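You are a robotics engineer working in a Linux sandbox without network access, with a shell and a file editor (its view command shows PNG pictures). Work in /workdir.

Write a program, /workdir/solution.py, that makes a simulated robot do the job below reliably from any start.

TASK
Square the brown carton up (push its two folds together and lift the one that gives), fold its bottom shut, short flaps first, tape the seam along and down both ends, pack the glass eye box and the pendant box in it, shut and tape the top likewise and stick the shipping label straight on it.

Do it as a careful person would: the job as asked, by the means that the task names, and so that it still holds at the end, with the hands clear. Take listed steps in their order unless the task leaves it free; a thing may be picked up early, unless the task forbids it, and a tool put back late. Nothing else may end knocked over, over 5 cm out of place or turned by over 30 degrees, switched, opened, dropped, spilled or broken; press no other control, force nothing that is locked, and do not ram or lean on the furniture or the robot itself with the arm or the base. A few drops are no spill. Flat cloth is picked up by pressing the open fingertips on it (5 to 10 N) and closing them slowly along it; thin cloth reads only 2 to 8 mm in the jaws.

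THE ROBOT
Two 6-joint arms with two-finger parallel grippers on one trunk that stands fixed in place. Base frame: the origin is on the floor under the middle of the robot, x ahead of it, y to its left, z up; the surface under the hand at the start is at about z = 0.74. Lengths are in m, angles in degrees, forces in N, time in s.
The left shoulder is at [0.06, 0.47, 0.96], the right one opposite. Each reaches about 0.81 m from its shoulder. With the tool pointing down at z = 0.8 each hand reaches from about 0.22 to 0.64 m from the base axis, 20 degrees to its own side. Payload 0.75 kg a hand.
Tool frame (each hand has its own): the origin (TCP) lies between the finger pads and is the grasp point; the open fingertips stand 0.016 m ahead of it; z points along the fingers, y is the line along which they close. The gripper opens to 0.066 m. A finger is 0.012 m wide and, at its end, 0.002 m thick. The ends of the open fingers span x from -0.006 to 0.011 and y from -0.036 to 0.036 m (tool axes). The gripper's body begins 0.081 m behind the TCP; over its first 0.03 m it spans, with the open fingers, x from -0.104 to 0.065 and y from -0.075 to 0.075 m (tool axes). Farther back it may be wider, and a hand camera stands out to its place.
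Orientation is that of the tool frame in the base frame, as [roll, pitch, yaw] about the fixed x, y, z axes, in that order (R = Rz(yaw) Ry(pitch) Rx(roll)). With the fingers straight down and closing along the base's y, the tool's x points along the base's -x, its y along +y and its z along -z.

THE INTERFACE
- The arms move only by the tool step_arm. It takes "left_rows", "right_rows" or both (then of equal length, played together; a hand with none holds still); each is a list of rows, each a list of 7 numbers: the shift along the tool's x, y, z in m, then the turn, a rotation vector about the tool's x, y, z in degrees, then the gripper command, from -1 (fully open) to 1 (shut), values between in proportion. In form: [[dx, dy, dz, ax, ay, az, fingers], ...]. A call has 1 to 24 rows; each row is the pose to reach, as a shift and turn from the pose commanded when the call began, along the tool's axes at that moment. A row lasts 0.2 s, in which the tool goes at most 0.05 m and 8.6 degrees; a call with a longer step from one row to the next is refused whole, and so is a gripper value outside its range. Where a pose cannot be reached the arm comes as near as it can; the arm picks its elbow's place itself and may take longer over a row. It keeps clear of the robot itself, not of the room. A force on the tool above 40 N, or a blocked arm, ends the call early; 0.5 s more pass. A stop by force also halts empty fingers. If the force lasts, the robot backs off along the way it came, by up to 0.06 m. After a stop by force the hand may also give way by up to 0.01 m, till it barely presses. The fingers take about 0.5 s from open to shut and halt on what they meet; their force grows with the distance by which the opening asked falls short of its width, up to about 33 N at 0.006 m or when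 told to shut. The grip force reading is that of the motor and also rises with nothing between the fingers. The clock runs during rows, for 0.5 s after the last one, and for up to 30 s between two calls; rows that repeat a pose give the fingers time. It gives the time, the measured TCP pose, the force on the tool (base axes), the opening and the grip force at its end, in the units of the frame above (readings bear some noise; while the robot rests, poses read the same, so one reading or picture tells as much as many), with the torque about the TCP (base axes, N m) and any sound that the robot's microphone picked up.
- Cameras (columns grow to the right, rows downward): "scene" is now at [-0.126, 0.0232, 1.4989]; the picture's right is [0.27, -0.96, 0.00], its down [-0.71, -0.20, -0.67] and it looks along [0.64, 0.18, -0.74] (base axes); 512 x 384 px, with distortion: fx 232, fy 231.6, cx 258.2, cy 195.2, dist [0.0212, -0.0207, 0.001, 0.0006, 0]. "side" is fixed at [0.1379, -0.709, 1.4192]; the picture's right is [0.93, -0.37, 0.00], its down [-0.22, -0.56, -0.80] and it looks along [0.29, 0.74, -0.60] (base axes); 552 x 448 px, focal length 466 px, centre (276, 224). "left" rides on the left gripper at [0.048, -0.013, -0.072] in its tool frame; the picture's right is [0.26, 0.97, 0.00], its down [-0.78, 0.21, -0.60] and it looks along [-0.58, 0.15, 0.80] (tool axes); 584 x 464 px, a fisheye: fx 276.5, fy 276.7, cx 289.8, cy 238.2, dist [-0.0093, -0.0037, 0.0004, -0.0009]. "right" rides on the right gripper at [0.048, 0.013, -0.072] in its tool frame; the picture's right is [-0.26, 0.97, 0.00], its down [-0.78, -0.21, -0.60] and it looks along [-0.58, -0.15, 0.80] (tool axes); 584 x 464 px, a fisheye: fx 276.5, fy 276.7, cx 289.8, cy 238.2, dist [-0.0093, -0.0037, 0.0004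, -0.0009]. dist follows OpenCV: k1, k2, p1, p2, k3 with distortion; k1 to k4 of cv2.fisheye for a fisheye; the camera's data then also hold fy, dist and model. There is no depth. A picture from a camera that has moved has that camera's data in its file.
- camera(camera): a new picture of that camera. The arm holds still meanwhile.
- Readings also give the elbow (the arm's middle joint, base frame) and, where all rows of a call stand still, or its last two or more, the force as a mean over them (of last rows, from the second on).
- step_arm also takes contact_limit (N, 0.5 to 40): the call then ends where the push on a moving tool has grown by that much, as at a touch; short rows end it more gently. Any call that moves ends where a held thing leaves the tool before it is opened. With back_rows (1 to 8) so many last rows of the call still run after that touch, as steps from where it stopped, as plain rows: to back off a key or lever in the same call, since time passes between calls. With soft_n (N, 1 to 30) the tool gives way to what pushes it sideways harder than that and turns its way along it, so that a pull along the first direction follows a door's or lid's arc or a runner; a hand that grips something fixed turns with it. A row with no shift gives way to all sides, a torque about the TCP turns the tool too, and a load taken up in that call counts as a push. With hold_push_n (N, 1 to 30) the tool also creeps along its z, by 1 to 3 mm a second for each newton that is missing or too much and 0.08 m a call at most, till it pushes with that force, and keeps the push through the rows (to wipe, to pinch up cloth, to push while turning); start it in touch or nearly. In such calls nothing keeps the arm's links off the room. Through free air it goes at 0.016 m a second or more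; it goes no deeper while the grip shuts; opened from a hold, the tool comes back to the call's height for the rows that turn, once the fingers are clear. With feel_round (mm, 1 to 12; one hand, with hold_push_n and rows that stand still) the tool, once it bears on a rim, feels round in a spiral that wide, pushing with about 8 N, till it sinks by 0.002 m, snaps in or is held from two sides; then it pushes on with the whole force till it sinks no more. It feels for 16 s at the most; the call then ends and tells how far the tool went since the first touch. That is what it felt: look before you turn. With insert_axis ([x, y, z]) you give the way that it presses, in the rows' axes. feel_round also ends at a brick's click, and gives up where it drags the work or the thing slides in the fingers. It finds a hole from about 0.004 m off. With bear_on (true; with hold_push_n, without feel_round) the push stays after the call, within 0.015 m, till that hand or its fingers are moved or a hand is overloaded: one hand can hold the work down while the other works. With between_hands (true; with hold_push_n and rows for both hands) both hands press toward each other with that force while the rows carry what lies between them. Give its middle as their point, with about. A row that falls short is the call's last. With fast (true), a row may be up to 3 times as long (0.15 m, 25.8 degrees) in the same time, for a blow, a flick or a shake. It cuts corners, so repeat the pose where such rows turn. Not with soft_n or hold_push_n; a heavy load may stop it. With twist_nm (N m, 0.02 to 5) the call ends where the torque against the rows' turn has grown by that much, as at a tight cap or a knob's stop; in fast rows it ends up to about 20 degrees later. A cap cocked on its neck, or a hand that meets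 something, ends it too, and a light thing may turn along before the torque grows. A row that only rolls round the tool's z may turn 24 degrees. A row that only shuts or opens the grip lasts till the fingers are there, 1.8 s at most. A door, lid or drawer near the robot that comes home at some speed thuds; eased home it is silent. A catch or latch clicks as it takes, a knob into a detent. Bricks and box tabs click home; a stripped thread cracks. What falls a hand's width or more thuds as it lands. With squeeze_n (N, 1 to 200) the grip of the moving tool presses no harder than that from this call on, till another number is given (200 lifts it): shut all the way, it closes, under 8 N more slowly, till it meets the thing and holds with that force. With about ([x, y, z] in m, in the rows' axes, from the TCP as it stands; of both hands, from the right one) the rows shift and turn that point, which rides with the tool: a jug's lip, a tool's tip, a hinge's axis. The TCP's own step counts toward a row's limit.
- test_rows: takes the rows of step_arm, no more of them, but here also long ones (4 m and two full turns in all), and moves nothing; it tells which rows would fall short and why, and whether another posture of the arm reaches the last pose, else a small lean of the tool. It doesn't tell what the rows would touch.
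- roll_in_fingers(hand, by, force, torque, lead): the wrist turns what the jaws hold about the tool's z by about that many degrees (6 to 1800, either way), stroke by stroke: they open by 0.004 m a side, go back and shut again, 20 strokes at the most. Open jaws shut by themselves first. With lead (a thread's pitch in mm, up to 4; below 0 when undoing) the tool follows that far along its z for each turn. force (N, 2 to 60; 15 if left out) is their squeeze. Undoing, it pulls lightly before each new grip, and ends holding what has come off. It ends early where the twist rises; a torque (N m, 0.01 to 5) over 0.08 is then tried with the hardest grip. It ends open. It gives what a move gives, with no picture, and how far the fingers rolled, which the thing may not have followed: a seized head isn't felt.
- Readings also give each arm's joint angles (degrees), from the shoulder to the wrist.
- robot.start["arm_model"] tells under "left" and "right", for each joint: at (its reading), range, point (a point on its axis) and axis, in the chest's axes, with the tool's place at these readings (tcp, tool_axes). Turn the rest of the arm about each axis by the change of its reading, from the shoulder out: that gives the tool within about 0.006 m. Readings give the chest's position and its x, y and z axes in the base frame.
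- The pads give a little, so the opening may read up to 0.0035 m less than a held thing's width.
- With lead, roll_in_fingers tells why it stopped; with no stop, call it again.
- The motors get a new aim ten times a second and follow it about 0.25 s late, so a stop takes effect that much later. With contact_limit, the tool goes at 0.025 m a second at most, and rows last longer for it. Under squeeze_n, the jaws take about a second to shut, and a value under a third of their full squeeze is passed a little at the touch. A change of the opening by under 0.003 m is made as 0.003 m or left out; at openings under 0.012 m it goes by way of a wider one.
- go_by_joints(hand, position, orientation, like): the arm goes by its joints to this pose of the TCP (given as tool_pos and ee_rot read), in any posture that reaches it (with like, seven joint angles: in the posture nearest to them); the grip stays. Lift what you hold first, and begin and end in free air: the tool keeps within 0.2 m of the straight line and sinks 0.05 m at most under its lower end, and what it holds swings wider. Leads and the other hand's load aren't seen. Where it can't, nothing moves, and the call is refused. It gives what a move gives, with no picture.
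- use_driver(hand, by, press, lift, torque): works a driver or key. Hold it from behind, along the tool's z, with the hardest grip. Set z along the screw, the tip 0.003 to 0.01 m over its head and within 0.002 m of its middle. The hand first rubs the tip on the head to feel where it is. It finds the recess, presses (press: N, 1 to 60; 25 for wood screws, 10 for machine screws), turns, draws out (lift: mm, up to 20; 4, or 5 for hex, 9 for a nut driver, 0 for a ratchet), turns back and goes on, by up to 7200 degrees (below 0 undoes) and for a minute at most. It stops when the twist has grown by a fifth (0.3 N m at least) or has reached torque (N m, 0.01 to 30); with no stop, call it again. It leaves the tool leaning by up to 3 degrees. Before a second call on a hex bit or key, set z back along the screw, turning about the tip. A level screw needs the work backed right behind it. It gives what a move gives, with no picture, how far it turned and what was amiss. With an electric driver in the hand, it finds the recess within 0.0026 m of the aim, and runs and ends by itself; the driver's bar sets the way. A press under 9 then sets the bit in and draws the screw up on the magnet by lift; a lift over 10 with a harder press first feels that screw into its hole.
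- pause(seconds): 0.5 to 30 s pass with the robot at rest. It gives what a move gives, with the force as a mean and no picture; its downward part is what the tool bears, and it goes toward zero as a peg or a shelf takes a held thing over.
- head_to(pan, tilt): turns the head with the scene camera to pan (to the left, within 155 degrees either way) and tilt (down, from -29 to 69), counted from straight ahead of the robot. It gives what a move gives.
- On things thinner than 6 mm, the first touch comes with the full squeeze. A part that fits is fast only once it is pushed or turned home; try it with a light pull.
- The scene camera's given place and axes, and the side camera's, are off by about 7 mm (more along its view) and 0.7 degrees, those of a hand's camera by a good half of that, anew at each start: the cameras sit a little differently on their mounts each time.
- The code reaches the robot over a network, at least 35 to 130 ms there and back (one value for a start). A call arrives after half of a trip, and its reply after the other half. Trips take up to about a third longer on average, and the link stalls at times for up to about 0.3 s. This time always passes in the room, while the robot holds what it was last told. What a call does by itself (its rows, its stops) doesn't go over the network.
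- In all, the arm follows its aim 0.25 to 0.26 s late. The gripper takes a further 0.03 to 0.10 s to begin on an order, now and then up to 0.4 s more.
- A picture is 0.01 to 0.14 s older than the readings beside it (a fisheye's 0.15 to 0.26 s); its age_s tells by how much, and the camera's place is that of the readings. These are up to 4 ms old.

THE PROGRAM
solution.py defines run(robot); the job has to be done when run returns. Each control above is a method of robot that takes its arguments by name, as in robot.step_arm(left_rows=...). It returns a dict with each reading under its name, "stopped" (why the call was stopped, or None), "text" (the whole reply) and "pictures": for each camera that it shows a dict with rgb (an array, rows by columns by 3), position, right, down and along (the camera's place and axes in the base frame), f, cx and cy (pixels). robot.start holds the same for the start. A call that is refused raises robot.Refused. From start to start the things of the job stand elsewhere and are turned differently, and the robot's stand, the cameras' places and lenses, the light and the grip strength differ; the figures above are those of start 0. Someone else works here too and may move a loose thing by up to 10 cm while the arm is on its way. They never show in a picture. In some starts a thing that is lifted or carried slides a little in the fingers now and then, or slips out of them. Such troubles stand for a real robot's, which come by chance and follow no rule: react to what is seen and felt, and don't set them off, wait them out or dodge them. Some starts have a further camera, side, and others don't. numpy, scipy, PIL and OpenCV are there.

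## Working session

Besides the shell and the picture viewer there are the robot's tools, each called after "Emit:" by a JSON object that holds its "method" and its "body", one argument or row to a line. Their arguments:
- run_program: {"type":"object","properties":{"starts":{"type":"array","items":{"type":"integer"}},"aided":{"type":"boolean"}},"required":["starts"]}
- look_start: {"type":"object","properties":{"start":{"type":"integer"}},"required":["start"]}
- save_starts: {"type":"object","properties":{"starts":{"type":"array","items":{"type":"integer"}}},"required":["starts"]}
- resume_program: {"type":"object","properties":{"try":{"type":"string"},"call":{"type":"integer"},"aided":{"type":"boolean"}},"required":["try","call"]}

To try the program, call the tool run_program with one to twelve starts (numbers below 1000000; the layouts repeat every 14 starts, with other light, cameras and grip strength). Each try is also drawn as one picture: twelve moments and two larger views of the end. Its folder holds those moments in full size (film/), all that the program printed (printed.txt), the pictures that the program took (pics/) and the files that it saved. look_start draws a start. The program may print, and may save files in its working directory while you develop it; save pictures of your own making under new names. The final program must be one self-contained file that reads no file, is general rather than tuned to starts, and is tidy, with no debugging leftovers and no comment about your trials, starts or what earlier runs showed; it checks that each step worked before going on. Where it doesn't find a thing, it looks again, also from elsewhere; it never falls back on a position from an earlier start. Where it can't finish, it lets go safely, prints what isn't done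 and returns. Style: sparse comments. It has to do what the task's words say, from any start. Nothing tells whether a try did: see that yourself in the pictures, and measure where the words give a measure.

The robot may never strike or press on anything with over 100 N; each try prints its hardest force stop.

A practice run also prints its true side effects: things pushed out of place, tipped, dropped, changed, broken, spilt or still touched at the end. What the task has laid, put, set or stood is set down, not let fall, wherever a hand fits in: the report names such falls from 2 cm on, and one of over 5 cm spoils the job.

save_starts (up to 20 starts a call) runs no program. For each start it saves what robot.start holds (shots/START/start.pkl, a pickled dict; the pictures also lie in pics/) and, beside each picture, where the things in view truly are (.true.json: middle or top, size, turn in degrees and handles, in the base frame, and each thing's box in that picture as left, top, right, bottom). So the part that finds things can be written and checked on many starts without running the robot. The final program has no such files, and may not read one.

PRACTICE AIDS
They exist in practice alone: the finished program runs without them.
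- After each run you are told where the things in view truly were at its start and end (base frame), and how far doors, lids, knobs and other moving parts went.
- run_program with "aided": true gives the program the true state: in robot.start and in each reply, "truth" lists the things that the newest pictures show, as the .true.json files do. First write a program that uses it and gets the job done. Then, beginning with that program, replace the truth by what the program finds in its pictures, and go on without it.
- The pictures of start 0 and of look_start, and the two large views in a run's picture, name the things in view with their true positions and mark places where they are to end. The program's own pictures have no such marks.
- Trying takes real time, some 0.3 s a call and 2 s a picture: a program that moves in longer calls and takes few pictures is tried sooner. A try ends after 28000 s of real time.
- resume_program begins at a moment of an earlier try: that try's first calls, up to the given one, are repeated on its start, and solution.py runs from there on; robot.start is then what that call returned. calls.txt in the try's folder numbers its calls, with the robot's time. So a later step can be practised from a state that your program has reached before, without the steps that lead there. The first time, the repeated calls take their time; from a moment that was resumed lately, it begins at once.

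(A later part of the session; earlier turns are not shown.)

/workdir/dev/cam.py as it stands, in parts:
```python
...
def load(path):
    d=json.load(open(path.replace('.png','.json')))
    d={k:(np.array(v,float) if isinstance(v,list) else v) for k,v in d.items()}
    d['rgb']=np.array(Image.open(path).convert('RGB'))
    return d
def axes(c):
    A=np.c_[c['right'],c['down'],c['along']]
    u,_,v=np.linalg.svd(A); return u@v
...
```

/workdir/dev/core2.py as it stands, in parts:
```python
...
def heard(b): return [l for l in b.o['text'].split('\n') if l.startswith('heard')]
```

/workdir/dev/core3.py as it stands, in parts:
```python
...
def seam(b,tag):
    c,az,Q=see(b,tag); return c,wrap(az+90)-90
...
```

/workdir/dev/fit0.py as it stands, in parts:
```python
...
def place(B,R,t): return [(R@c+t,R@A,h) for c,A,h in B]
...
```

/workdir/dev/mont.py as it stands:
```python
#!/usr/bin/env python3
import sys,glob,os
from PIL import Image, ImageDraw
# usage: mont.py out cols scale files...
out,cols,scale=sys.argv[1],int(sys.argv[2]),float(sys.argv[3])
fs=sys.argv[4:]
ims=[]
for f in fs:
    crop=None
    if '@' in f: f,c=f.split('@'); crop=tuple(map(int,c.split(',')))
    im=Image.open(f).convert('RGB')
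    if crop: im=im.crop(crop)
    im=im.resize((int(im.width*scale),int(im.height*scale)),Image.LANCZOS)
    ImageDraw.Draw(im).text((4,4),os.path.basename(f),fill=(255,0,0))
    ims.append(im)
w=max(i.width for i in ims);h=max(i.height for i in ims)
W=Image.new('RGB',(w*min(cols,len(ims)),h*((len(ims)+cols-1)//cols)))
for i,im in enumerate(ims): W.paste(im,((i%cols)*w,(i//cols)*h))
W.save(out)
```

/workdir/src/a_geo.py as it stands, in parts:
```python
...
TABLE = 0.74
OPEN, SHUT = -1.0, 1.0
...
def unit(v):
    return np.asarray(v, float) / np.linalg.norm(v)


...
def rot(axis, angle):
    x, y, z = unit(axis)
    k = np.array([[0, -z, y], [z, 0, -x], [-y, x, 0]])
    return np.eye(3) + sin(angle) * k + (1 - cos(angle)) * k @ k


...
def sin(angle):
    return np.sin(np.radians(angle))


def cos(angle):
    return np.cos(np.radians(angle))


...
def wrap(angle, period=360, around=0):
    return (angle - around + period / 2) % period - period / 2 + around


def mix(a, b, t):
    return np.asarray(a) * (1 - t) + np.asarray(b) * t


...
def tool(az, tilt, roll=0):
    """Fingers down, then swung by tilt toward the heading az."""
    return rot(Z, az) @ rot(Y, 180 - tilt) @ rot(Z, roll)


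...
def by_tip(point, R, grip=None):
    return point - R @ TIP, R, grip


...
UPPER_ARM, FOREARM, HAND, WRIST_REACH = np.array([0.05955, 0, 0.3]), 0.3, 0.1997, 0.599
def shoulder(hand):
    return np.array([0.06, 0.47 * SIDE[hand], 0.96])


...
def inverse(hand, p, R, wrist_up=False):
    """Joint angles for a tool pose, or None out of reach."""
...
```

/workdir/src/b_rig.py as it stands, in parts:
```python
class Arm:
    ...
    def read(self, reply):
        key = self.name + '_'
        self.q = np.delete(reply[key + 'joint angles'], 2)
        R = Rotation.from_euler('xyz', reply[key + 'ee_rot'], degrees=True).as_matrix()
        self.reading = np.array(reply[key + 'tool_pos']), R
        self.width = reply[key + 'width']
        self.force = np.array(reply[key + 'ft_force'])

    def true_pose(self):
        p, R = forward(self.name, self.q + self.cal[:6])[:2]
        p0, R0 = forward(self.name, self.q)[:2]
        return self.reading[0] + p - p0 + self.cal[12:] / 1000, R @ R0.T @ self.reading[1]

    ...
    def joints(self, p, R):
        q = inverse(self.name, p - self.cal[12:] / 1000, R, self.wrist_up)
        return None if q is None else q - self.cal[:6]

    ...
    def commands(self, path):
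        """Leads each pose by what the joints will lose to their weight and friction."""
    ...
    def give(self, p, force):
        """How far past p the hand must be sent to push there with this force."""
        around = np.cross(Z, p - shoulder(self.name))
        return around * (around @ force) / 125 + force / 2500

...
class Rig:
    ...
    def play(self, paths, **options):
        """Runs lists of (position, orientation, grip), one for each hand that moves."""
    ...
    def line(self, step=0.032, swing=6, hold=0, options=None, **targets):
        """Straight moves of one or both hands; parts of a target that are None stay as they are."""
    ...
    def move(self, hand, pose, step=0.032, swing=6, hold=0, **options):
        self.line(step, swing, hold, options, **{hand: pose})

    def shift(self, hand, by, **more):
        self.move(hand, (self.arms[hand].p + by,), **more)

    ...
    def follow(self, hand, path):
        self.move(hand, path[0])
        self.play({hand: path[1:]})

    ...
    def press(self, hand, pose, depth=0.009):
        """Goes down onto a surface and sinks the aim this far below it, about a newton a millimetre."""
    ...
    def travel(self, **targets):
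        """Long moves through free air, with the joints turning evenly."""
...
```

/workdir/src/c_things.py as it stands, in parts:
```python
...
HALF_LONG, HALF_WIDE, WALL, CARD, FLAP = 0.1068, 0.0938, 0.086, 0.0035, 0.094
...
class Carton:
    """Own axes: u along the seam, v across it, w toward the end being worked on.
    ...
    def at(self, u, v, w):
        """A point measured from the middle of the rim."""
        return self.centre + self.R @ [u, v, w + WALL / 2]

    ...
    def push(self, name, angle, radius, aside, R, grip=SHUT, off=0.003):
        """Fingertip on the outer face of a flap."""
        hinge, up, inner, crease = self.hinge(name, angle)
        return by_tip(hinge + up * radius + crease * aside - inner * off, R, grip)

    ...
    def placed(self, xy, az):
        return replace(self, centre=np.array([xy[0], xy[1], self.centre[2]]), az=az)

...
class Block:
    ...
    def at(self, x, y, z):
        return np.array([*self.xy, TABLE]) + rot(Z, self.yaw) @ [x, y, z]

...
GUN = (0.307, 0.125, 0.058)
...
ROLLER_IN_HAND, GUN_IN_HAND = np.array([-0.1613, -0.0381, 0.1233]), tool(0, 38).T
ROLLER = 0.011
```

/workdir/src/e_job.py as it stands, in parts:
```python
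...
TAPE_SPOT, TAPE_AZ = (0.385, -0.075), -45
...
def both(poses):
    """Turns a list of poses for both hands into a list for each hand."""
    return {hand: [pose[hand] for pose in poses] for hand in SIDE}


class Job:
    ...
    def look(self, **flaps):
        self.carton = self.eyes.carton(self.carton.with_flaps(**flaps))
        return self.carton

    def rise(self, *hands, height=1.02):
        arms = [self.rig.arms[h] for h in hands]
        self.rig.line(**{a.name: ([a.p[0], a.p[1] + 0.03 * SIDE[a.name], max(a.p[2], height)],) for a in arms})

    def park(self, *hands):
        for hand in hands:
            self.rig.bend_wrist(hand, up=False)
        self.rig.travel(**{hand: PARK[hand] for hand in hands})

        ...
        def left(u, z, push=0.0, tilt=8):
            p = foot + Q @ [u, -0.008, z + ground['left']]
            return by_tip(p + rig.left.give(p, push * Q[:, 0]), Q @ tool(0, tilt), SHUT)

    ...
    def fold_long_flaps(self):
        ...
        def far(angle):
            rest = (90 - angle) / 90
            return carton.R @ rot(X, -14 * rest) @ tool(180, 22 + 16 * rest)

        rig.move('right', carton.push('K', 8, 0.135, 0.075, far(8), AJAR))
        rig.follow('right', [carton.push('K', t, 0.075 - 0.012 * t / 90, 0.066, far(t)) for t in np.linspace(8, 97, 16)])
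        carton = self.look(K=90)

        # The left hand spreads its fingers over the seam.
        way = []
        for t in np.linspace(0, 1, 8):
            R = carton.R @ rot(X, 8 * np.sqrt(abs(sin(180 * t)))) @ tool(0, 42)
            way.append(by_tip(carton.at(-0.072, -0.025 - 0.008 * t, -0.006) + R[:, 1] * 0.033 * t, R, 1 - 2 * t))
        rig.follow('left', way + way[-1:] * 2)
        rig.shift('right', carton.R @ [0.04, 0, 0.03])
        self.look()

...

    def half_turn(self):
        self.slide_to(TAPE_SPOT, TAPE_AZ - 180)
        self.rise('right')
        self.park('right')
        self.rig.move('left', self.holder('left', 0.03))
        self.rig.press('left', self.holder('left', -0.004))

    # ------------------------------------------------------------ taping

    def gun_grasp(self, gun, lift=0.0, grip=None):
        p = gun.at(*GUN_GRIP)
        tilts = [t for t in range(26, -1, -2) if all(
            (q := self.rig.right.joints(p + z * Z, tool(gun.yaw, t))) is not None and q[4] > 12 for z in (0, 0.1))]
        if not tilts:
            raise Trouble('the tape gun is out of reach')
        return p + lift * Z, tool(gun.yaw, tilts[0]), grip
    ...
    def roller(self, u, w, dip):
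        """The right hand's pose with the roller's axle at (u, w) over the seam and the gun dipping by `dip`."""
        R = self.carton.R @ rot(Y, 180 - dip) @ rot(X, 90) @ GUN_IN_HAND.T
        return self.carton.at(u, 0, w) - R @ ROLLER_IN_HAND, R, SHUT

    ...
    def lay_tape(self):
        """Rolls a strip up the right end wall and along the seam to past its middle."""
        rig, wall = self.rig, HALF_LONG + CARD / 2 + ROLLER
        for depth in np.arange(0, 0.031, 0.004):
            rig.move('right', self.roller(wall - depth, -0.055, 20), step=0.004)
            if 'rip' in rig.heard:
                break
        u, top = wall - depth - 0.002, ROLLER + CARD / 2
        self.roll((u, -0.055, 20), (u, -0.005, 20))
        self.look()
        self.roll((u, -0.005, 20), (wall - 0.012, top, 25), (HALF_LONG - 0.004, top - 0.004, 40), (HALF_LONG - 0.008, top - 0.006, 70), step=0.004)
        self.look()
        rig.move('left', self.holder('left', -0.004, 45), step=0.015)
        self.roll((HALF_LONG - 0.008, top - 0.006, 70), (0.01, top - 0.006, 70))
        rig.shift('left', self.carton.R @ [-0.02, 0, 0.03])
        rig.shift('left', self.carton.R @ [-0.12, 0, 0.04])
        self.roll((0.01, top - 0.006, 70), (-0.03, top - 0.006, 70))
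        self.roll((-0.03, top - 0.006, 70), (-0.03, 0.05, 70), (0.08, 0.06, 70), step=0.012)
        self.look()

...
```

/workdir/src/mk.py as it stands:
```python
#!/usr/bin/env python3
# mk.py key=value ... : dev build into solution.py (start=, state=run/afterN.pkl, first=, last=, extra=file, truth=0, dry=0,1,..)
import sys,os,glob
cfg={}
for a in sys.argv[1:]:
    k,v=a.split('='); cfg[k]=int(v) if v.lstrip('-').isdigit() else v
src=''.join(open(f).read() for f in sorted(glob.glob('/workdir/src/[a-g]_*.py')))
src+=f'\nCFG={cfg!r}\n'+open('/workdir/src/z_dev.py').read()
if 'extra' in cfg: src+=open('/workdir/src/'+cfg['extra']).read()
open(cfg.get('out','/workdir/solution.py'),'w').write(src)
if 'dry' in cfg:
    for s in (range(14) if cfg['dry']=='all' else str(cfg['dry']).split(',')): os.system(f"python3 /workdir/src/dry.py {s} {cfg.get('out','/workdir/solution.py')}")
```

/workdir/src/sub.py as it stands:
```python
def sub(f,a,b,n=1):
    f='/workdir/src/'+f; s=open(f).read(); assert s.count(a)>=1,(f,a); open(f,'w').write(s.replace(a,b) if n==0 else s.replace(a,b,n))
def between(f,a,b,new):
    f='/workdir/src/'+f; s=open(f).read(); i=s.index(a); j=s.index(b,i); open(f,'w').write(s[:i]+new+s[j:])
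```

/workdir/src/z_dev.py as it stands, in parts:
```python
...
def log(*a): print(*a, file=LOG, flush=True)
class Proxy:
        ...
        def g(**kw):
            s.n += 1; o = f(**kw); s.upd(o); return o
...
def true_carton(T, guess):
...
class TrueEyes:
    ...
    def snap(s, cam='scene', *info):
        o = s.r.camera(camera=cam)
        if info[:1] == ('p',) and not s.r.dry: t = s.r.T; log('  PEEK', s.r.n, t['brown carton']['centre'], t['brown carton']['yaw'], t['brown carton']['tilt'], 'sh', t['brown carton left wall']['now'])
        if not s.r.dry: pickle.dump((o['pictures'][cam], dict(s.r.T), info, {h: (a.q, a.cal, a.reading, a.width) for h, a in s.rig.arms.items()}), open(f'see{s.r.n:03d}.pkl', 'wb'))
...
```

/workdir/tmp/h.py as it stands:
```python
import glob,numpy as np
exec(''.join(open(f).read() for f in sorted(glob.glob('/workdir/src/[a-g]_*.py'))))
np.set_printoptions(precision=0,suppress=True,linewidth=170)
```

```bash
cd /workdir/src
python3 - <<'E'
from sub import *
between('e_job.py',"        # The left hand spreads","    # ------------------------------------------------------------ taping",'''        # The right hand spreads its fingers over the seam, and the left one takes its place.
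        way = []
        for t in np.linspace(0, 1, 8):
            R = carton.R @ rot(X, -8 * np.sqrt(abs(sin(180 * t)))) @ tool(180, 22 + 13 * t)
            way.append(by_tip(carton.at(0.07, 0.033, -0.005) + R[:, 1] * 0.033 * t, R, 1 - 2 * t))
        rig.follow('right', way + way[-1:] * 2)
        self.seat()

    # ------------------------------------------------------------ turning the shut carton

    def holder(self, height, tilt=5):
        """The open left hand astride the seam."""
        return by_tip(self.carton.at(-0.074, 0, height), self.carton.R @ tool(40, tilt), OPEN)

    def seat(self):
        rig = self.rig
        rig.move('left', (rig.left.true_pose()[0] + 0.018 * Z,))
        self.look()
        rig.move('left', self.holder(0.018))
        rig.press('left', self.holder(-0.004), 0.011)

    def on_wall(self, toward, aside, gap, lift=0.0):
        """Open fingers against the wall that lies behind the heading `toward`, in the carton's axes."""
        half = (HALF_WIDE if toward % 180 else HALF_LONG) + CARD / 2
        return by_tip(self.carton.at(*rot(Z, toward) @ [-half - gap, aside, lift - 0.022]), self.carton.R @ tool(toward, 28), OPEN)

    def drag(self, spot, az, force):
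        """Takes the carton along between both hands."""
        rig, carton = self.rig, self.carton
        goal = carton.placed(spot, az)
        count = 1 + int(max(abs(az - carton.az) / 3.5, np.linalg.norm(goal.centre - carton.centre) / 0.008))
        way = []
        for t in [*np.arange(1, count + 1) / count, 1, 1]:
            Q, poses = rot(Z, t * (az - carton.az)), {}
            for hand, arm in rig.arms.items():
                offset = Q @ (arm.p - carton.centre)
                p = mix(carton.centre, goal.centre, t) + offset
                motion = goal.centre - carton.centre + np.radians(az - carton.az) * np.cross(Z, offset)
                poses[hand] = p + arm.give(p, min(1, t * count / 3) * force * unit(motion)), Q @ arm.R
            way.append(poses)
        rig.play(both(way))
        self.carton = goal
        return self.look()

    def to_tape_spot(self):
        rig = self.rig
        rig.shift('right', self.carton.R @ [0.02, 0, 0.05])
        rig.travel(right=self.on_wall(90, -0.06, 0.025, 0.07))
        rig.move('right', self.on_wall(90, -0.06, 0.02))
        rig.move('right', self.on_wall(90, -0.06, 0), step=0.01)
        for _ in range(3):
            if self.drag(TAPE_SPOT, TAPE_AZ, 4).az > TAPE_AZ - 3:
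                break
            rig.line(left=(rig.left.true_pose()[0] - 0.011 * Z,), right=self.on_wall(90, -0.06, 0))
        rig.line(left=(rig.left.true_pose()[0] - 0.011 * Z,), right=self.on_wall(90, -0.06, 0.02))
        rig.shift('right', 0.07 * Z)
        self.look()

    def slide_to(self, spot, az):
        """Turns the taped carton in strokes, squeezed between the open hands."""
        rig = self.rig
        for _ in range(5):
            todo = az - self.carton.az
            if abs(todo) < 3 and np.linalg.norm(self.carton.centre[:2] - spot) < 0.012:
                break
            toward = 90 * round((-80 - np.clip(todo, -90, 90) / 2 - self.carton.az) / 90)
            stroke = np.clip(self.carton.az + toward + todo, -135, -30) - self.carton.az - toward

            def hands(gap, lift=0.0):
                return dict(left=self.on_wall(toward, 0, gap, lift), right=self.on_wall(toward + 180, 0, gap, lift))

            rig.travel(**hands(0.025, 0.06))
            rig.line(**hands(0.02))
            rig.line(step=0.008, **hands(-0.005))
            self.drag(spot, self.carton.az + stroke, 0)
            rig.line(step=0.012, **hands(0.02))
            rig.line(**hands(0.025, 0.06))
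            self.look()
        self.carton.az = wrap(self.carton.az, 180, -70)

    def half_turn(self):
        self.seat()
        self.slide_to(TAPE_SPOT, TAPE_AZ - 180)
        self.rise('right')
        self.park('right')
        self.rig.travel(left=self.holder(0.03))
        self.seat()

''')
sub('e_job.py',"self.holder('left', -0.004, 45)","self.holder(-0.004, 45)")
sub('e_job.py',"""    def half_turn(self):
        self.seat()
""","""    def half_turn(self):
""")
E
python3 mk.py start=0 state=066_start0/after4.pkl last=8 dry=0 cc=1
```

```text
[0] calls 152 t 154 
  5:fold_long_flaps: L body-carton=4@99, hands=9@118, R body-carton=2@112 
  6:to_tape_spot: hands=18@123 
  7:take_gun: R table=-2@140
```

```bash
cd /workdir/src; python3 - <<'E'
import pickle,numpy as np
pic,T,info,arms=pickle.load(open('/workdir/runs/070_start0/see170.pkl','rb')); g=T['red tape gun']; print(g)
a=np.radians(g['yaw']); d=np.array(g['handles'][0])-g['centre']; print(d[0]*np.cos(a)+d[1]*np.sin(a),-d[0]*np.sin(a)+d[1]*np.cos(a),d[2])
for f in (177,193):
  print(pickle.load(open(f'/workdir/runs/070_start0/see{f}.pkl','rb'))[1]['red tape gun'])
E
python3 mk.py start=0 state=066_start0/after4.pkl last=8 quiet=112
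```

```text
{'name': 'red tape gun', 'centre': [0.474, -0.426, 0.769], 'size': [0.307, 0.125, 0.058], 'yaw': 10.0, 'tilt': 0, 'foot_top_z': [0.74, 0.798], 'handles': [[0.385, -0.459, 0.769]]}
-0.09337827988109519 -0.017043968037046102 0.0
{'name': 'red tape gun', 'centre': [0.448, -0.426, 1.026], 'size': [0.307, 0.125, 0.058], 'yaw': 10.0, 'tilt': 18, 'foot_top_z': [0.948, 1.104], 'handles': [[0.364, -0.458, 1.055]]}
{'name': 'red tape gun', 'centre': [0.534, -0.302, 0.888], 'size': [0.307, 0.125, 0.058], 'yaw': 124.0, 'tilt': 91, 'foot_top_z': [0.759, 1.017], 'handles': [[0.575, -0.363, 0.948]]}
```

Emit:
{"method": "resume_program", "body": {
  "try": "066_start0",
  "call": 88,
  "aided": true
}}

```text
start 0: the program ran to its end; ended at 244 s after 57 calls; force stops 0; side effects: carton back bottom is still touched; carton front bottom is still touched; parcel gun is still touched; picture: runs/071_start0/film.png
truly, at the start (base frame, m): brown carton middle [0.412, -0.028, 0.742], turned -90.0 degrees; glass eye box middle [0.297, 0.156, 0.765], turned -52.0 degrees; brown carton inside top [0.375, -0.028, 0.836], turned -90.0 degrees; pendant box middle [0.402, 0.206, 0.76], turned 94.0 degrees; shipping label middle [0.51, 0.18, 0.815], turned -90.0 degrees; brown carton left bottom flap middle [0.326, -0.015, 0.749], turned to 0.0 degrees (shut 90.0, open 0.0); brown carton front bottom flap middle [0.322, -0.028, 0.742], turned to 0.0 degrees (shut 90.0, open 0.0); brown carton left wall middle [0.412, -0.015, 0.749], turned to 2.0 degrees (shut 90.0, open 0.0); brown carton back bottom flap middle [0.322, -0.212, 0.752], turned to 0.0 degrees (shut 90.0, open 0.0); brown carton back wall middle [0.412, -0.212, 0.752], turned to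 178.0 degrees (shut 90.0, open 0.0); brown carton right bottom flap middle [0.326, -0.225, 0.745], turned to -0.0 degrees (shut 90.0, open 0.0); brown carton left top flap middle [0.498, -0.015, 0.749], turned to 0.0 degrees (shut 90.0, open 0.0); brown carton front top flap middle [0.502, -0.028, 0.742], turned to 0.0 degrees (shut 90.0, open 0.0); brown carton right wall middle [0.412, -0.225, 0.745], turned to 2.0 degrees (shut 90.0, open 0.0); brown carton back top flap middle [0.502, -0.212, 0.752], turned to 0.0 degrees (shut 90.0, open 0.0); brown carton right top flap middle [0.498, -0.225, 0.745], turned to -0.0 degrees (shut 90.0, open 0.0)
truly, at the end (base frame, m): brown carton middle [0.325, -0.14, 0.876], turned -45.0 degrees; glass eye box middle [0.297, 0.156, 0.765], turned -52.0 degrees; brown carton inside top [0.392, -0.073, 0.914], turned -45.0 degrees; pendant box middle [0.402, 0.206, 0.76], turned 94.0 degrees; shipping label middle [0.51, 0.18, 0.815], turned -90.0 degrees; brown carton left bottom flap middle [0.35, -0.032, 0.916], turned to 89.8 degrees (shut 90.0, open 0.0); brown carton left wall middle [0.317, 0.002, 0.876], turned to 89.2 degrees (shut 90.0, open 0.0); red tape gun middle [0.586, -0.283, 0.854], turned 139.0 degrees; brown carton front bottom flap middle [0.358, -0.106, 0.92], turned to 89.3 degrees (shut 90.0, open 0.0); brown carton back bottom flap middle [0.427, -0.041, 0.92], turned to 90.0 degrees (shut 90.0, open 0.0); brown carton back wall middle [0.46, -0.008, 0.876], turned to 90.8 degrees (shut 90.0, open 0.0); brown carton right bottom flap middle [0.436, -0.116, 0.916], turned to 89.8 degrees (shut 90.0, open 0.0); brown carton left top flap middle [0.317, 0.002, 0.79], turned to 0.0 degrees (shut 90.0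, open 0.0); brown carton right wall middle [0.468, -0.149, 0.876], turned to 89.2 degrees (shut 90.0, open 0.0); brown carton front top flap middle [0.327, -0.138, 0.786], turned to 3.5 degrees (shut 90.0, open 0.0); brown carton back top flap middle [0.462, -0.006, 0.786], turned to -2.4 degrees (shut 90.0, open 0.0)
truly, parts that move: brown carton left bottom flap turns from 90 (shut) to 0 (open) degrees: 0 at the start, 0 to 92.9 on the way, 89.8 at the end; brown carton front bottom flap turns from 90 (shut) to 0 (open) degrees: 0 at the start, -0.8 to 90.4 on the way, 89.3 at the end; brown carton left wall turns from 90 (shut) to 0 (open) degrees: 2 at the start, 2 to 89.8 on the way, 89.2 at the end; brown carton back bottom flap turns from 90 (shut) to 0 (open) degrees: 0 at the start, -4.4 to 90.3 on the way, 90 at the end; brown carton back wall turns from 90 (shut) to 0 (open) degrees: 178 at the start, 90.2 to 178 on the way, 90.8 at the end; brown carton right bottom flap turns from 90 (shut) to 0 (open) degrees: -0 at the start, -0 to 99.2 on the way, 89.8 at the end; brown carton left top flap turns from 90 (shut) to 0 (open) degrees: 0 at the start, 0 to 0 on the way, 0 at the end; brown carton front top flap turns from 90 (shut) to 0 (open) degrees: 0 at the start, -3.7 to 3.9 on the way, 3.5 at the end
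```

```bash
W=140 /workdir/lg
```

```text
/workdir/runs/071_start0/
STEP 5 fold_long_flaps
  SEE 96 (393,-73,876) az-82.2 sh89.4 L92 R99 F38 K-4 foot [300. -85. 876.] tilt 90
  SEE 100 (393,-72,876) az-82.2 sh89.4 L92 R99 F90 K-4 foot [300. -84. 876.] tilt 90
  SEE 109 (395,-74,876) az-83.0 sh89.7 L90 R90 F90 K26 foot [301. -85. 876.] tilt 90
112 196s r(435,-139,930) e4,-2,12 r1 F0,-3,14 w0.0  
  SEE 113 (398,-74,876) az-83.3 sh89.7 L90 R90 F90 K90 foot [305. -84. 876.] tilt 90
114 197s r(440,-143,930) e2,2,13 r1 F-6,-4,12 w0.0  
115 200s r(407,-150,929) e8,-1,14 r2 F6,3,9 w65.6  
116 201s l(360,2,955) e-2,1,-2 r0 F0,0,-2 w0.0  
  SEE 117 (397,-75,876) az-83.3 sh89.7 L90 R90 F90 K88 foot [303. -85. 876.] tilt 90
118 203s l(390,-2,953) e0,2,0 r0 F-5,6,-2 w65.9  
119 204s l(390,-2,931) e0,1,5 r0 F4,-6,5 w65.9  
120 205s l(390,-2,926) e0,1,11 r1 F1,-2,8 w65.9  
SAVED after5 call 120
STEP 6 to_tape_spot
121 206s r(410,-170,979) e2,1,-1 r0 F1,0,-2 w65.9  
122 210s r(280,-149,982) e-1,0,0 r0 F3,4,0 w65.9  
123 212s r(285,-149,912) e0,-1,1 r0 F0,0,1 w65.9  
124 213s r(304,-146,912) e-3,2,0 r1 F-3,-3,0 w65.9  
125 216s l(324,-29,926) e16,8,12 r2 F0,9,8 w65.9 r(361,-193,912) e0,-1,-2 r0 F-4,-5,0 w65.9  
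  SEE 126 (392,-74,876) az-45.0 sh89.4 L90 R90 F90 K90 foot [ 325. -140.  876.] tilt 90
127 217s l(339,-21,926) e0,0,11 r1 F-4,8,7 w65.9 r(349,-201,912) e1,0,-1 r0 F3,3,0 w65.9  
128 218s r(349,-201,982) e0,-1,0 r0 F0,0,-3 w65.9  
  SEE 129 (392,-74,876) az-45.0 sh89.3 L90 R90 F89 K90 foot [ 325. -140.  876.] tilt 90
SAVED after6 call 129
STEP 7 take_gun
130 219s r(349,-231,1020) e-1,-1,-1 r0 F0,0,-2 w65.9  
131 222s r(417,-450,905) e-1,-1,0 r0 F1,0,3 w52.1  
133 223s r(417,-450,805) e1,0,-1 r1 F1,-1,2 w52.1  
134 225s r(417,-450,765) e0,0,0 r0 F1,0,2 w52.1  
135 226s r(417,-450,765) e0,0,-1 r0 F1,0,6 w21.6  
136 228s r(417,-450,805) e-2,0,-3 r1 F-1,0,-7 w21.6  
137 231s r(387,-450,1045) e-2,1,-4 r1 F1,-1,-6 w21.6  
SAVED after7 call 137
STEP 8 bring_gun
  SEE 138 (392,-74,876) az-45.0 sh89.2 L90 R90 F89 K90 foot [ 325. -140.  876.] tilt 90
140 239s r(655,-333,1030) e0,0,-9 r2 F-9,2,-5 w21.6  
141 241s r(637,-315,898) e0,0,-9 r2 F1,-1,-3 w21.6  
142 242s r(631,-309,898) e0,1,-14 r1 F8,-1,-8 w21.6  
143 242s r(631,-310,909) e-1,3,-13 r2 F9,1,-7 w21.6  
144 243s r(632,-312,910) e-1,0,-12 r2 F1,0,-8 w21.6  
145 244s r(632,-309,910) e-1,-1,-11 r2 F0,0,-6 w21.6  
SAVED after8 call 145
```

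```bash
cd /workdir/src
cat >> z_dev.py <<'E'
def gun_log(job, tag='', cam='scene'):
    r = job.rig.robot; job.eyes.snap(cam, 'gun')
    if r.dry: return
    c = true_carton(r.T, job.carton); g = r.T['red tape gun']; a = job.rig.right; p, R = a.true_pose()
    loc = lambda x: c.R.T @ (np.array(x) - c.at(0, 0, 0)) * 1000
    C, H = loc(g['centre']), loc(g['handles'][0]); d = H - C
    dip = np.degrees(np.arctan2(d[2], d[0])) - 10.3
    x, y = np.array([-cos(dip), 0, -sin(dip)]), np.array([sin(dip), 0, -cos(dip)])
    true = C + 142.5 * x - 51.5 * y; true[1] = C[1] - d[1] * 1.5
    G = c.R.T @ R @ GUN_IN_HAND; model = loc(p + R @ ROLLER_IN_HAND); cmd = loc(a.p + a.R @ ROLLER_IN_HAND)
    i = lambda v: ','.join(str(int(round(t))) for t in v)
    log(f"  GUN {r.n} {tag} true {i(true)} dip{dip:.0f} tilt{g['tilt']} | model {i(model)} dip{-np.degrees(np.arcsin(G[2,0])):.0f} | cmd {i(cmd)} | dq", np.round(a.q - a.joints(a.p, a.R), 1), f"F{i(c.R.T@a.force)} w{a.width*1000:.1f} c{i(c.centre*1000)} az{c.az:.0f} F{c.flaps['F']:.0f} K{c.flaps['K']:.0f}", job.rig.heard[:30])
    return true / 1000
E
cat > x1.py <<'E'
def extra(job):
    rig=job.rig; wall=HALF_LONG+CARD/2+ROLLER
    gun_log(job,'a')
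    for pose in ((wall+0.05,0.03,12),(wall+0.05,0.06,45),(wall+0.03,0.07,70),(0.05,0.07,70),(wall+0.05,0.06,45),(wall+0.05,0.03,12),(wall+0.015,-0.03,12)):
        rig.move('right',job.roller(*pose)); gun_log(job,str(pose[2]))
    for d in np.arange(0,0.061,0.006):
        rig.move('right',job.roller(wall-d,-0.03,12),step=0.003); gun_log(job,f'd{d*1000:.0f}')
        if 'rip' in rig.heard and not rig.robot.dry: break
    job.eyes.snap('side')
E
python3 mk.py start=0 state=071_start0/after8.pkl last=8 extra=x1.py quiet=999 dry=0
```

```text
[0] calls 183 t 123
```

Emit:
{"method": "resume_program", "body": {
  "try": "071_start0",
  "call": 145,
  "aided": true
}}

```text
start 0: the program ran to its end; ended at 247 s after 4 calls; force stops 1, the hardest at 40 N; side effects: carton back bottom is still touched; carton front bottom is still touched; parcel gun is still touched; picture: runs/072_start0/film.png
truly, at the start (base frame, m): brown carton middle [0.412, -0.028, 0.742], turned -90.0 degrees; glass eye box middle [0.297, 0.156, 0.765], turned -52.0 degrees; brown carton inside top [0.375, -0.028, 0.836], turned -90.0 degrees; pendant box middle [0.402, 0.206, 0.76], turned 94.0 degrees; shipping label middle [0.51, 0.18, 0.815], turned -90.0 degrees; brown carton left bottom flap middle [0.326, -0.015, 0.749], turned to 0.0 degrees (shut 90.0, open 0.0); brown carton front bottom flap middle [0.322, -0.028, 0.742], turned to 0.0 degrees (shut 90.0, open 0.0); brown carton left wall middle [0.412, -0.015, 0.749], turned to 2.0 degrees (shut 90.0, open 0.0); brown carton back bottom flap middle [0.322, -0.212, 0.752], turned to 0.0 degrees (shut 90.0, open 0.0); brown carton back wall middle [0.412, -0.212, 0.752], turned to 178.0 degrees (shut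 90.0, open 0.0); brown carton right bottom flap middle [0.326, -0.225, 0.745], turned to -0.0 degrees (shut 90.0, open 0.0); brown carton left top flap middle [0.498, -0.015, 0.749], turned to 0.0 degrees (shut 90.0, open 0.0); brown carton front top flap middle [0.502, -0.028, 0.742], turned to 0.0 degrees (shut 90.0, open 0.0); brown carton right wall middle [0.412, -0.225, 0.745], turned to 2.0 degrees (shut 90.0, open 0.0); brown carton back top flap middle [0.502, -0.212, 0.752], turned to 0.0 degrees (shut 90.0, open 0.0); brown carton right top flap middle [0.498, -0.225, 0.745], turned to -0.0 degrees (shut 90.0, open 0.0)
truly, at the end (base frame, m): brown carton middle [0.325, -0.139, 0.876], turned -45.0 degrees; glass eye box middle [0.297, 0.156, 0.765], turned -52.0 degrees; brown carton inside top [0.392, -0.073, 0.914], turned -45.0 degrees; pendant box middle [0.402, 0.206, 0.76], turned 94.0 degrees; shipping label middle [0.51, 0.18, 0.815], turned -90.0 degrees; brown carton left bottom flap middle [0.35, -0.032, 0.916], turned to 89.7 degrees (shut 90.0, open 0.0); brown carton left wall middle [0.317, 0.002, 0.876], turned to 89.2 degrees (shut 90.0, open 0.0); red tape gun middle [0.599, -0.303, 0.866], turned 141.0 degrees; brown carton front bottom flap middle [0.359, -0.106, 0.92], turned to 89.3 degrees (shut 90.0, open 0.0); brown carton back bottom flap middle [0.427, -0.041, 0.92], turned to 90.0 degrees (shut 90.0, open 0.0); brown carton back wall middle [0.46, -0.008, 0.876], turned to 90.8 degrees (shut 90.0, open 0.0); brown carton right bottom flap middle [0.436, -0.116, 0.916], turned to 89.7 degrees (shut 90.0, open 0.0); brown carton left top flap middle [0.317, 0.002, 0.79], turned to 0.0 degrees (shut 90.0, open 0.0); brown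 carton right wall middle [0.469, -0.149, 0.876], turned to 89.2 degrees (shut 90.0, open 0.0); brown carton front top flap middle [0.327, -0.137, 0.786], turned to 3.4 degrees (shut 90.0, open 0.0); brown carton back top flap middle [0.462, -0.006, 0.786], turned to -2.3 degrees (shut 90.0, open 0.0)
truly, parts that move: brown carton left bottom flap turns from 90 (shut) to 0 (open) degrees: 0 at the start, 0 to 92.9 on the way, 89.7 at the end; brown carton front bottom flap turns from 90 (shut) to 0 (open) degrees: 0 at the start, -0.8 to 90.4 on the way, 89.3 at the end; brown carton left wall turns from 90 (shut) to 0 (open) degrees: 2 at the start, 2 to 89.8 on the way, 89.2 at the end; brown carton back bottom flap turns from 90 (shut) to 0 (open) degrees: 0 at the start, -4.4 to 90.3 on the way, 90 at the end; brown carton back wall turns from 90 (shut) to 0 (open) degrees: 178 at the start, 90.2 to 178 on the way, 90.8 at the end; brown carton right bottom flap turns from 90 (shut) to 0 (open) degrees: -0 at the start, -0 to 99.2 on the way, 89.7 at the end; brown carton left top flap turns from 90 (shut) to 0 (open) degrees: 0 at the start, 0 to 0 on the way, 0 at the end; brown carton front top flap turns from 90 (shut) to 0 (open) degrees: 0 at the start, -3.7 to 3.9 on the way, 3.4 at the end
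```

```bash
W=200 /workdir/lg
```

```text
/workdir/runs/072_start0/
  GUN 146 a true 134,-19,-71 dip22 tilt90 | model 133,-4,-60 dip22 | cmd 133,1,-43 | dq [ 0.   0.8 -0.2 -1.3 -0.2 -1.7] F0,0,-6 w21.6 c392,-74,876 az-45 F89 K90 
  GUN 148 12 true 172,-18,0 dip15 tilt91 | model 171,-4,12 dip14 | cmd 170,0,30 | dq [-0.3 -0.1  1.5 -1.  -0.5 -3.1] F-7,-6,-2 w21.6 c392,-74,876 az-45 F89 K90 
ERROR Trouble('stopped in row 4 (right hand): the force on the tool passed its limit at 40 N (the readings are from after the stop); the commanded pose is now the measured one') extra:1087 move:301 li
```

```bash
cd /workdir/src; cat > /workdir/tmp/s1.py <<'E'
exec(open('/workdir/tmp/h.py').read())
wall=HALF_LONG+CARD/2+ROLLER
def roller(c,u,w,dip):
    R = c.R @ rot(Y, 180 - dip) @ rot(X, 90) @ GUN_IN_HAND.T
    return c.at(u, 0, w) - R @ ROLLER_IN_HAND, R
for top in (0,1):
  c=Carton(np.array([*TAPE_SPOT,TABLE+WALL/2+(0.007 if top else FLAP)]),TAPE_AZ)
  for pose in ((wall+0.05,0.03,12),(wall+0.05,0.045,28),(wall+0.05,0.06,45),(wall,-0.055,12),(wall,-0.055,25),(wall,0.0,25),(wall-.01,0.012,45),(0.1,0.012,70),(-0.03,0.012,70),(-0.03,0.012,85),(-0.03,0.06,70)):
    p,R=roller(c,*pose); w=p-HAND*R[:,2]
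    print(top,[round(float(x),3) for x in pose],inverse('right',p,R),'wrist',round(1000*np.linalg.norm(w-shoulder('right'))),w*1000)
E
python3 /workdir/tmp/s1.py; tail -3 /workdir/runs/072_start0/calls.txt | cut -c1-300
```

```text
0 [0.17, 0.03, 12.0] [ -7.  57.  51.  83.  87. 153.] wrist 570 [ 626. -536.  981.]
0 [0.17, 0.045, 28.0] [ -5.  46.  52.  74.  83. 151.] wrist 567 [ 611. -521. 1084.]
0 [0.17, 0.06, 45.0] [ -2.  34.  54.  63.  78. 150.] wrist 564 [ 577. -487. 1184.]
0 [0.12, -0.055, 12.0] [ -3.  58.  67.  86.  82. 136.] wrist 536 [ 591. -500.  896.]
0 [0.12, -0.055, 25.0] [ -2.  47.  73.  80.  76. 132.] wrist 520 [ 580. -490.  968.]
0 [0.12, 0.0, 25.0] [ -2.  42.  71.  79.  77. 139.] wrist 524 [ 580. -490. 1023.]
0 [0.11, 0.012, 45.0] [  3.  26.  78.  67.  67. 138.] wrist 507 [ 535. -444. 1136.]
0 [0.1, 0.012, 70.0] [ 16.   9.  85.  47.  51. 142.] wrist 484 [ 450. -360. 1225.]
0 [-0.03, 0.012, 70.0] [ 34.   1.  96.  36.  37. 159.] wrist 447 [ 358. -268. 1225.]
0 [-0.03, 0.012, 85.0] [  47.   -1.   92.    2.   36. -177.] wrist 460 [ 301. -210. 1253.]
0 [-0.03, 0.06, 70.0] [ 34.   0.  87.  30.  45. 167.] wrist 477 [ 358. -268. 1273.]
1 [0.17, 0.03, 12.0] [ -7.  67.  49.  84.  86. 145.] wrist 574 [ 626. -536.  894.]
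1 [0.17, 0.045, 28.0] [ -5.  51.  59.  76.  80. 139.] wrist 555 [ 611. -521.  997.]
1 [0.17, 0.06, 45.0] [ -2.  36.  67.  67.  72. 135.] wrist 535 [ 577. -487. 1097.]
1 [0.12, -0.055, 12.0] [ -3.  71.  60.  87.  82. 131.] wrist 553 [ 591. -500.  809.]
1 [0.12, -0.055, 25.0] [ -2.  58.  71.  83.  75. 123.] wrist 526 [ 580. -490.  881.]
1 [0.12, 0.0, 25.0] [ -2.  51.  73.  81.  76. 128.] wrist 521 [ 580. -490.  936.]
1 [0.11, 0.012, 45.0] [  3.  32.  85.  73.  63. 123.] wrist 484 [ 535. -444. 1049.]
1 [0.1, 0.012, 70.0] [ 16.  13.  97.  59.  42. 125.] wrist 443 [ 450. -360. 1138.]
1 [-0.03, 0.012, 70.0] [ 34.   5. 108.  55.  26. 137.] wrist 402 [ 358. -268. 1138.]
1 [-0.03, 0.012, 85.0] [  47.    2.  106.    4.   20. -179.] wrist 410 [ 301. -210. 1166.]
1 [-0.03, 0.06, 70.0] [ 34.   2. 102.  43.  32. 151.] wrist 425 [ 358. -268. 1186.]
147 245.1 s step_arm
148 245.2 s camera
149 246.5 s step_arm
```

View /workdir/runs/072_start0/film/11_247s.png

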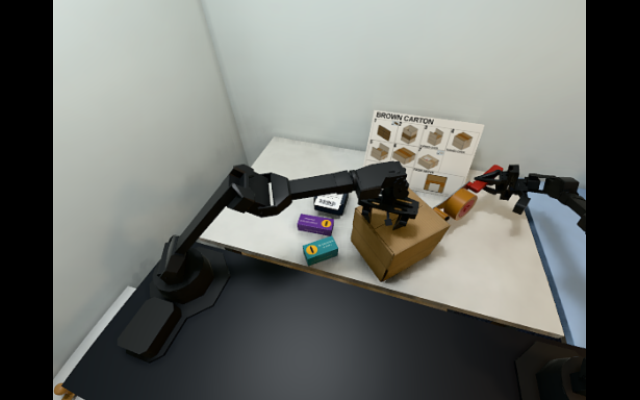

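```bash
cd /workdir/src
cat > x1.py <<'E'
def extra(job):
    rig=job.rig; wall=HALF_LONG+CARD/2+ROLLER
    for pose in ((wall+0.02,0.03,25),(wall+0.02,0.06,45),(wall+0.01,0.07,70),(0.04,0.07,70),(wall+0.02,0.06,45),(wall+0.02,0.03,25),(wall+0.015,-0.025,15)):
        rig.move('right',job.roller(*pose),step=0.014,swing=2.5); gun_log(job,str(pose[2]))
    for d in np.arange(0,0.061,0.006):
        rig.move('right',job.roller(wall-d,-0.025,15),step=0.003); gun_log(job,f'd{d*1000:.0f}')
        if 'rip' in rig.heard and not rig.robot.dry: break
    job.eyes.snap('side')
E
python3 mk.py start=0 state=071_start0/after8.pkl last=8 extra=x1.py quiet=999 dry=0
```

```text
[0] calls 182 t 127
```

Emit:
{"method": "resume_program", "body": {
  "try": "071_start0",
  "call": 145,
  "aided": true
}}

```text
start 0: the program ran to its end; ended at 276 s after 37 calls; force stops 0; side effects: carton back bottom is still touched; carton front bottom is still touched; parcel gun is still touched; picture: runs/073_start0/film.png
truly, at the start (base frame, m): brown carton middle [0.412, -0.028, 0.742], turned -90.0 degrees; glass eye box middle [0.297, 0.156, 0.765], turned -52.0 degrees; brown carton inside top [0.375, -0.028, 0.836], turned -90.0 degrees; pendant box middle [0.402, 0.206, 0.76], turned 94.0 degrees; shipping label middle [0.51, 0.18, 0.815], turned -90.0 degrees; brown carton left bottom flap middle [0.326, -0.015, 0.749], turned to 0.0 degrees (shut 90.0, open 0.0); brown carton front bottom flap middle [0.322, -0.028, 0.742], turned to 0.0 degrees (shut 90.0, open 0.0); brown carton left wall middle [0.412, -0.015, 0.749], turned to 2.0 degrees (shut 90.0, open 0.0); brown carton back bottom flap middle [0.322, -0.212, 0.752], turned to 0.0 degrees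 (shut 90.0, open 0.0); brown carton back wall middle [0.412, -0.212, 0.752], turned to 178.0 degrees (shut 90.0, open 0.0); brown carton right bottom flap middle [0.326, -0.225, 0.745], turned to -0.0 degrees (shut 90.0, open 0.0); brown carton left top flap middle [0.498, -0.015, 0.749], turned to 0.0 degrees (shut 90.0, open 0.0); brown carton front top flap middle [0.502, -0.028, 0.742], turned to 0.0 degrees (shut 90.0, open 0.0); brown carton right wall middle [0.412, -0.225, 0.745], turned to 2.0 degrees (shut 90.0, open 0.0); brown carton back top flap middle [0.502, -0.212, 0.752], turned to 0.0 degrees (shut 90.0, open 0.0); brown carton right top flap middle [0.498, -0.225, 0.745], turned to -0.0 degrees (shut 90.0, open 0.0)
truly, at the end (base frame, m): brown carton middle [0.321, -0.136, 0.876], turned -45.0 degrees; glass eye box middle [0.297, 0.156, 0.765], turned -52.0 degrees; brown carton inside top [0.388, -0.069, 0.914], turned -45.0 degrees; pendant box middle [0.402, 0.206, 0.76], turned 94.0 degrees; shipping label middle [0.51, 0.18, 0.815], turned -90.0 degrees; brown carton left bottom flap middle [0.347, -0.03, 0.916], turned to 89.8 degrees (shut 90.0, open 0.0); brown carton left wall middle [0.315, 0.004, 0.876], turned to 87.9 degrees (shut 90.0, open 0.0); brown carton front bottom flap middle [0.354, -0.102, 0.92], turned to 89.7 degrees (shut 90.0, open 0.0); red tape gun middle [0.564, -0.28, 0.864], turned 133.0 degrees; brown carton back bottom flap middle [0.426, -0.04, 0.92], turned to 90.1 degrees (shut 90.0, open 0.0); brown carton right bottom flap middle [0.434, -0.113, 0.916], turned to 89.8 degrees (shut 90.0, open 0.0); brown carton back wall middle [0.459, -0.007, 0.876], turned to 92.1 degrees (shut 90.0, open 0.0);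 brown carton left top flap middle [0.315, 0.004, 0.79], turned to 0.0 degrees (shut 90.0, open 0.0); brown carton right wall middle [0.466, -0.147, 0.876], turned to 87.9 degrees (shut 90.0, open 0.0); brown carton front top flap middle [0.323, -0.134, 0.786], turned to 3.1 degrees (shut 90.0, open 0.0); brown carton right top flap middle [0.466, -0.147, 0.79], turned to -0.0 degrees (shut 90.0, open 0.0)
truly, parts that move: brown carton left bottom flap turns from 90 (shut) to 0 (open) degrees: 0 at the start, 0 to 89.8 on the way, 89.8 at the end; brown carton front bottom flap turns from 90 (shut) to 0 (open) degrees: 0 at the start, 0 to 89.7 on the way, 89.7 at the end; brown carton left wall turns from 90 (shut) to 0 (open) degrees: 2 at the start, 2 to 89.2 on the way, 87.9 at the end; brown carton back bottom flap turns from 90 (shut) to 0 (open) degrees: 0 at the start, 0 to 90.1 on the way, 90.1 at the end; brown carton back wall turns from 90 (shut) to 0 (open) degrees: 178 at the start, 90.8 to 178 on the way, 92.1 at the end; brown carton right bottom flap turns from 90 (shut) to 0 (open) degrees: -0 at the start, -0 to 89.8 on the way, 89.8 at the end; brown carton left top flap turns from 90 (shut) to 0 (open) degrees: 0 at the start, 0 to 0 on the way, 0 at the end; brown carton front top flap turns from 90 (shut) to 0 (open) degrees: 0 at the start, 0 to 3.5 on the way, 3.1 at the end
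```

```bash
W=200 /workdir/lg
```

```text
/workdir/runs/073_start0/
  GUN 147 25 true 142,-18,6 dip26 tilt90 | model 140,-3,13 dip26 | cmd 140,0,30 | dq [ 0.1  0.8  0.2 -0.9 -0.1 -1.9] F1,0,-6 w21.6 c392,-74,876 az-45 F89 K90 
  GUN 149 45 true 149,-17,37 dip46 tilt89 | model 144,-3,44 dip46 | cmd 140,0,60 | dq [-0.   0.9  0.3 -0.8 -0.1 -1.6] F3,0,-6 w21.6 c392,-74,876 az-45 F89 K90 
  GUN 151 70 true 139,-16,50 dip70 tilt87 | model 131,-2,57 dip70 | cmd 130,0,70 | dq [ 0.1  0.7  0.9 -0.3 -0.3 -0.7] F4,7,-1 w21.6 c392,-74,876 az-45 F89 K90 
  GUN 153 70 true 49,-17,50 dip71 tilt87 | model 40,-4,57 dip70 | cmd 40,0,70 | dq [ 0.2  0.7  0.8 -0.2 -0.1 -0.5] F3,6,-2 w21.6 c392,-74,876 az-45 F89 K90 
  GUN 155 45 true 149,-19,38 dip46 tilt89 | model 144,-6,46 dip46 | cmd 139,-1,60 | dq [-0.2  0.1  1.  -1.  -0.2 -1.8] F-5,-5,-7 w21.6 c393,-74,876 az-45 F89 K90 
  GUN 157 25 true 143,-20,5 dip27 tilt90 | model 140,-4,15 dip27 | cmd 139,-1,30 | dq [ 0.1  0.4  0.3 -1.2 -0.2 -1.7] F-6,-5,-3 w21.6 c393,-74,876 az-45 F89 K90 
  GUN 159 15 true 135,-19,-48 dip17 tilt91 | model 134,-4,-39 dip17 | cmd 134,-1,-25 | dq [ 0.1  0.5 -0.6 -1.4 -0.2 -1.3] F-5,-5,-2 w21.6 c393,-74,876 az-45 F89 K90 
  GUN 161 d0 true 120,-19,-53 dip17 tilt90 | model 119,-3,-43 dip16 | cmd 119,-1,-25 | dq [ 0.   0.8  0.4 -0.9 -0.7 -1.8] F6,6,-8 w21.6 c393,-74,876 az-45 F89 K90 
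  GUN 163 d6 true 120,-19,-52 dip17 tilt91 | model 119,-4,-43 dip17 | cmd 113,-1,-25 | dq [-0.6  0.6  0.4 -1.  -0.7 -2. ] F7,5,-7 w21.6 c393,-74,876 az-45 F89 K90 
  GUN 165 d12 true 120,-19,-53 dip17 tilt91 | model 119,-3,-42 dip17 | cmd 107,-1,-25 | dq [-1.1  0.6  0.  -0.8 -0.7 -2. ] F10,5,-6 w21.6 c393,-74,876 az-45 F89 K90 
  GUN 167 d18 true 119,-19,-53 dip17 tilt91 | model 118,-3,-42 dip17 | cmd 101,-1,-25 | dq [-1.9  0.6  0.4 -0.6 -0.9 -2.2] F12,4,-7 w21.6 c393,-74,876 az-45 F89 K90 
  GUN 169 d24 true 120,-19,-53 dip18 tilt91 | model 119,-2,-41 dip17 | cmd 95,-1,-25 | dq [-2.3  0.7 -0.2 -0.6 -0.9 -2. ] F13,4,-7 w21.6 c393,-74,876 az-45 F89 K90 
  GUN 171 d30 true 119,-21,-53 dip18 tilt91 | model 119,-3,-41 dip17 | cmd 89,-1,-25 | dq [-2.9  0.7 -0.4 -0.6 -1.  -2. ] F13,4,-6 w21.6 c393,-74,876 az-45 F89 K90 
  GUN 173 d36 true 119,-22,-52 dip18 tilt91 | model 118,-2,-40 dip17 | cmd 83,-1,-25 | dq [-3.4  0.7 -0.6 -0.6 -1.1 -1.8] F15,4,-7 w21.6 c393,-74,876 az-45 F89 K90 
  GUN 175 d42 true 119,-20,-52 dip18 tilt91 | model 118,-1,-40 dip17 | cmd 79,0,-25 | dq [-3.9  0.5 -0.4 -0.5 -1.2 -2. ] F15,4,-6 w21.6 c392,-72,876 az-45 F90 K90 
  GUN 177 d48 true 119,-19,-53 dip19 tilt91 | model 119,-1,-39 dip17 | cmd 74,0,-25 | dq [-4.4  0.3 -0.3 -0.3 -1.3 -2.1] F16,3,-6 w21.6 c390,-72,876 az-45 F90 K90 
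  GUN 179 d54 true 119,-20,-54 dip20 tilt92 | model 118,1,-38 dip17 | cmd 68,0,-25 | dq [-4.9  0.3 -0.4  0.1 -1.3 -2.4] F19,3,-6 w21.6 c390,-72,876 az-45 F90 K90 
  GUN 181 d60 true 119,-19,-53 dip19 tilt92 | model 118,2,-38 dip17 | cmd 62,0,-25 | dq [-5.4  0.4 -0.7  0.1 -1.3 -2.2] F18,4,-6 w21.6 c390,-72,876 az-45 F90 K90 
```

```bash
cd /workdir/src; cat > x1.py <<'E'
def extra(job):
    rig=job.rig; wall=HALF_LONG+CARD/2+ROLLER; rig.robot.n=182; a=rig.right
    p,R,_=job.roller(wall-0.06,-0.025,15); a.p,a.R=p,R; a.sent=a.commands([(p,R,SHUT)])[0][:2]
    for w in (-0.015,-0.005,0.005):
        rig.move('right',job.roller(wall-0.045,w,15),step=0.005); gun_log(job,f'w{w*1000:.0f}','side')
    for w in (0.015,0.022,0.029,0.036,0.043):
        rig.move('right',job.roller(wall-0.03,w,15),step=0.005); gun_log(job,f'w{w*1000:.0f}','side')
E
python3 mk.py start=0 state=071_start0/after8.pkl last=8 extra=x1.py quiet=999; f=$(ls /workdir/runs/073_start0/pics/*side.png); python3 /workdir/dev/mont.py /workdir/tmp/m.png 1 2.0 $f
```

```text
(no output)
```

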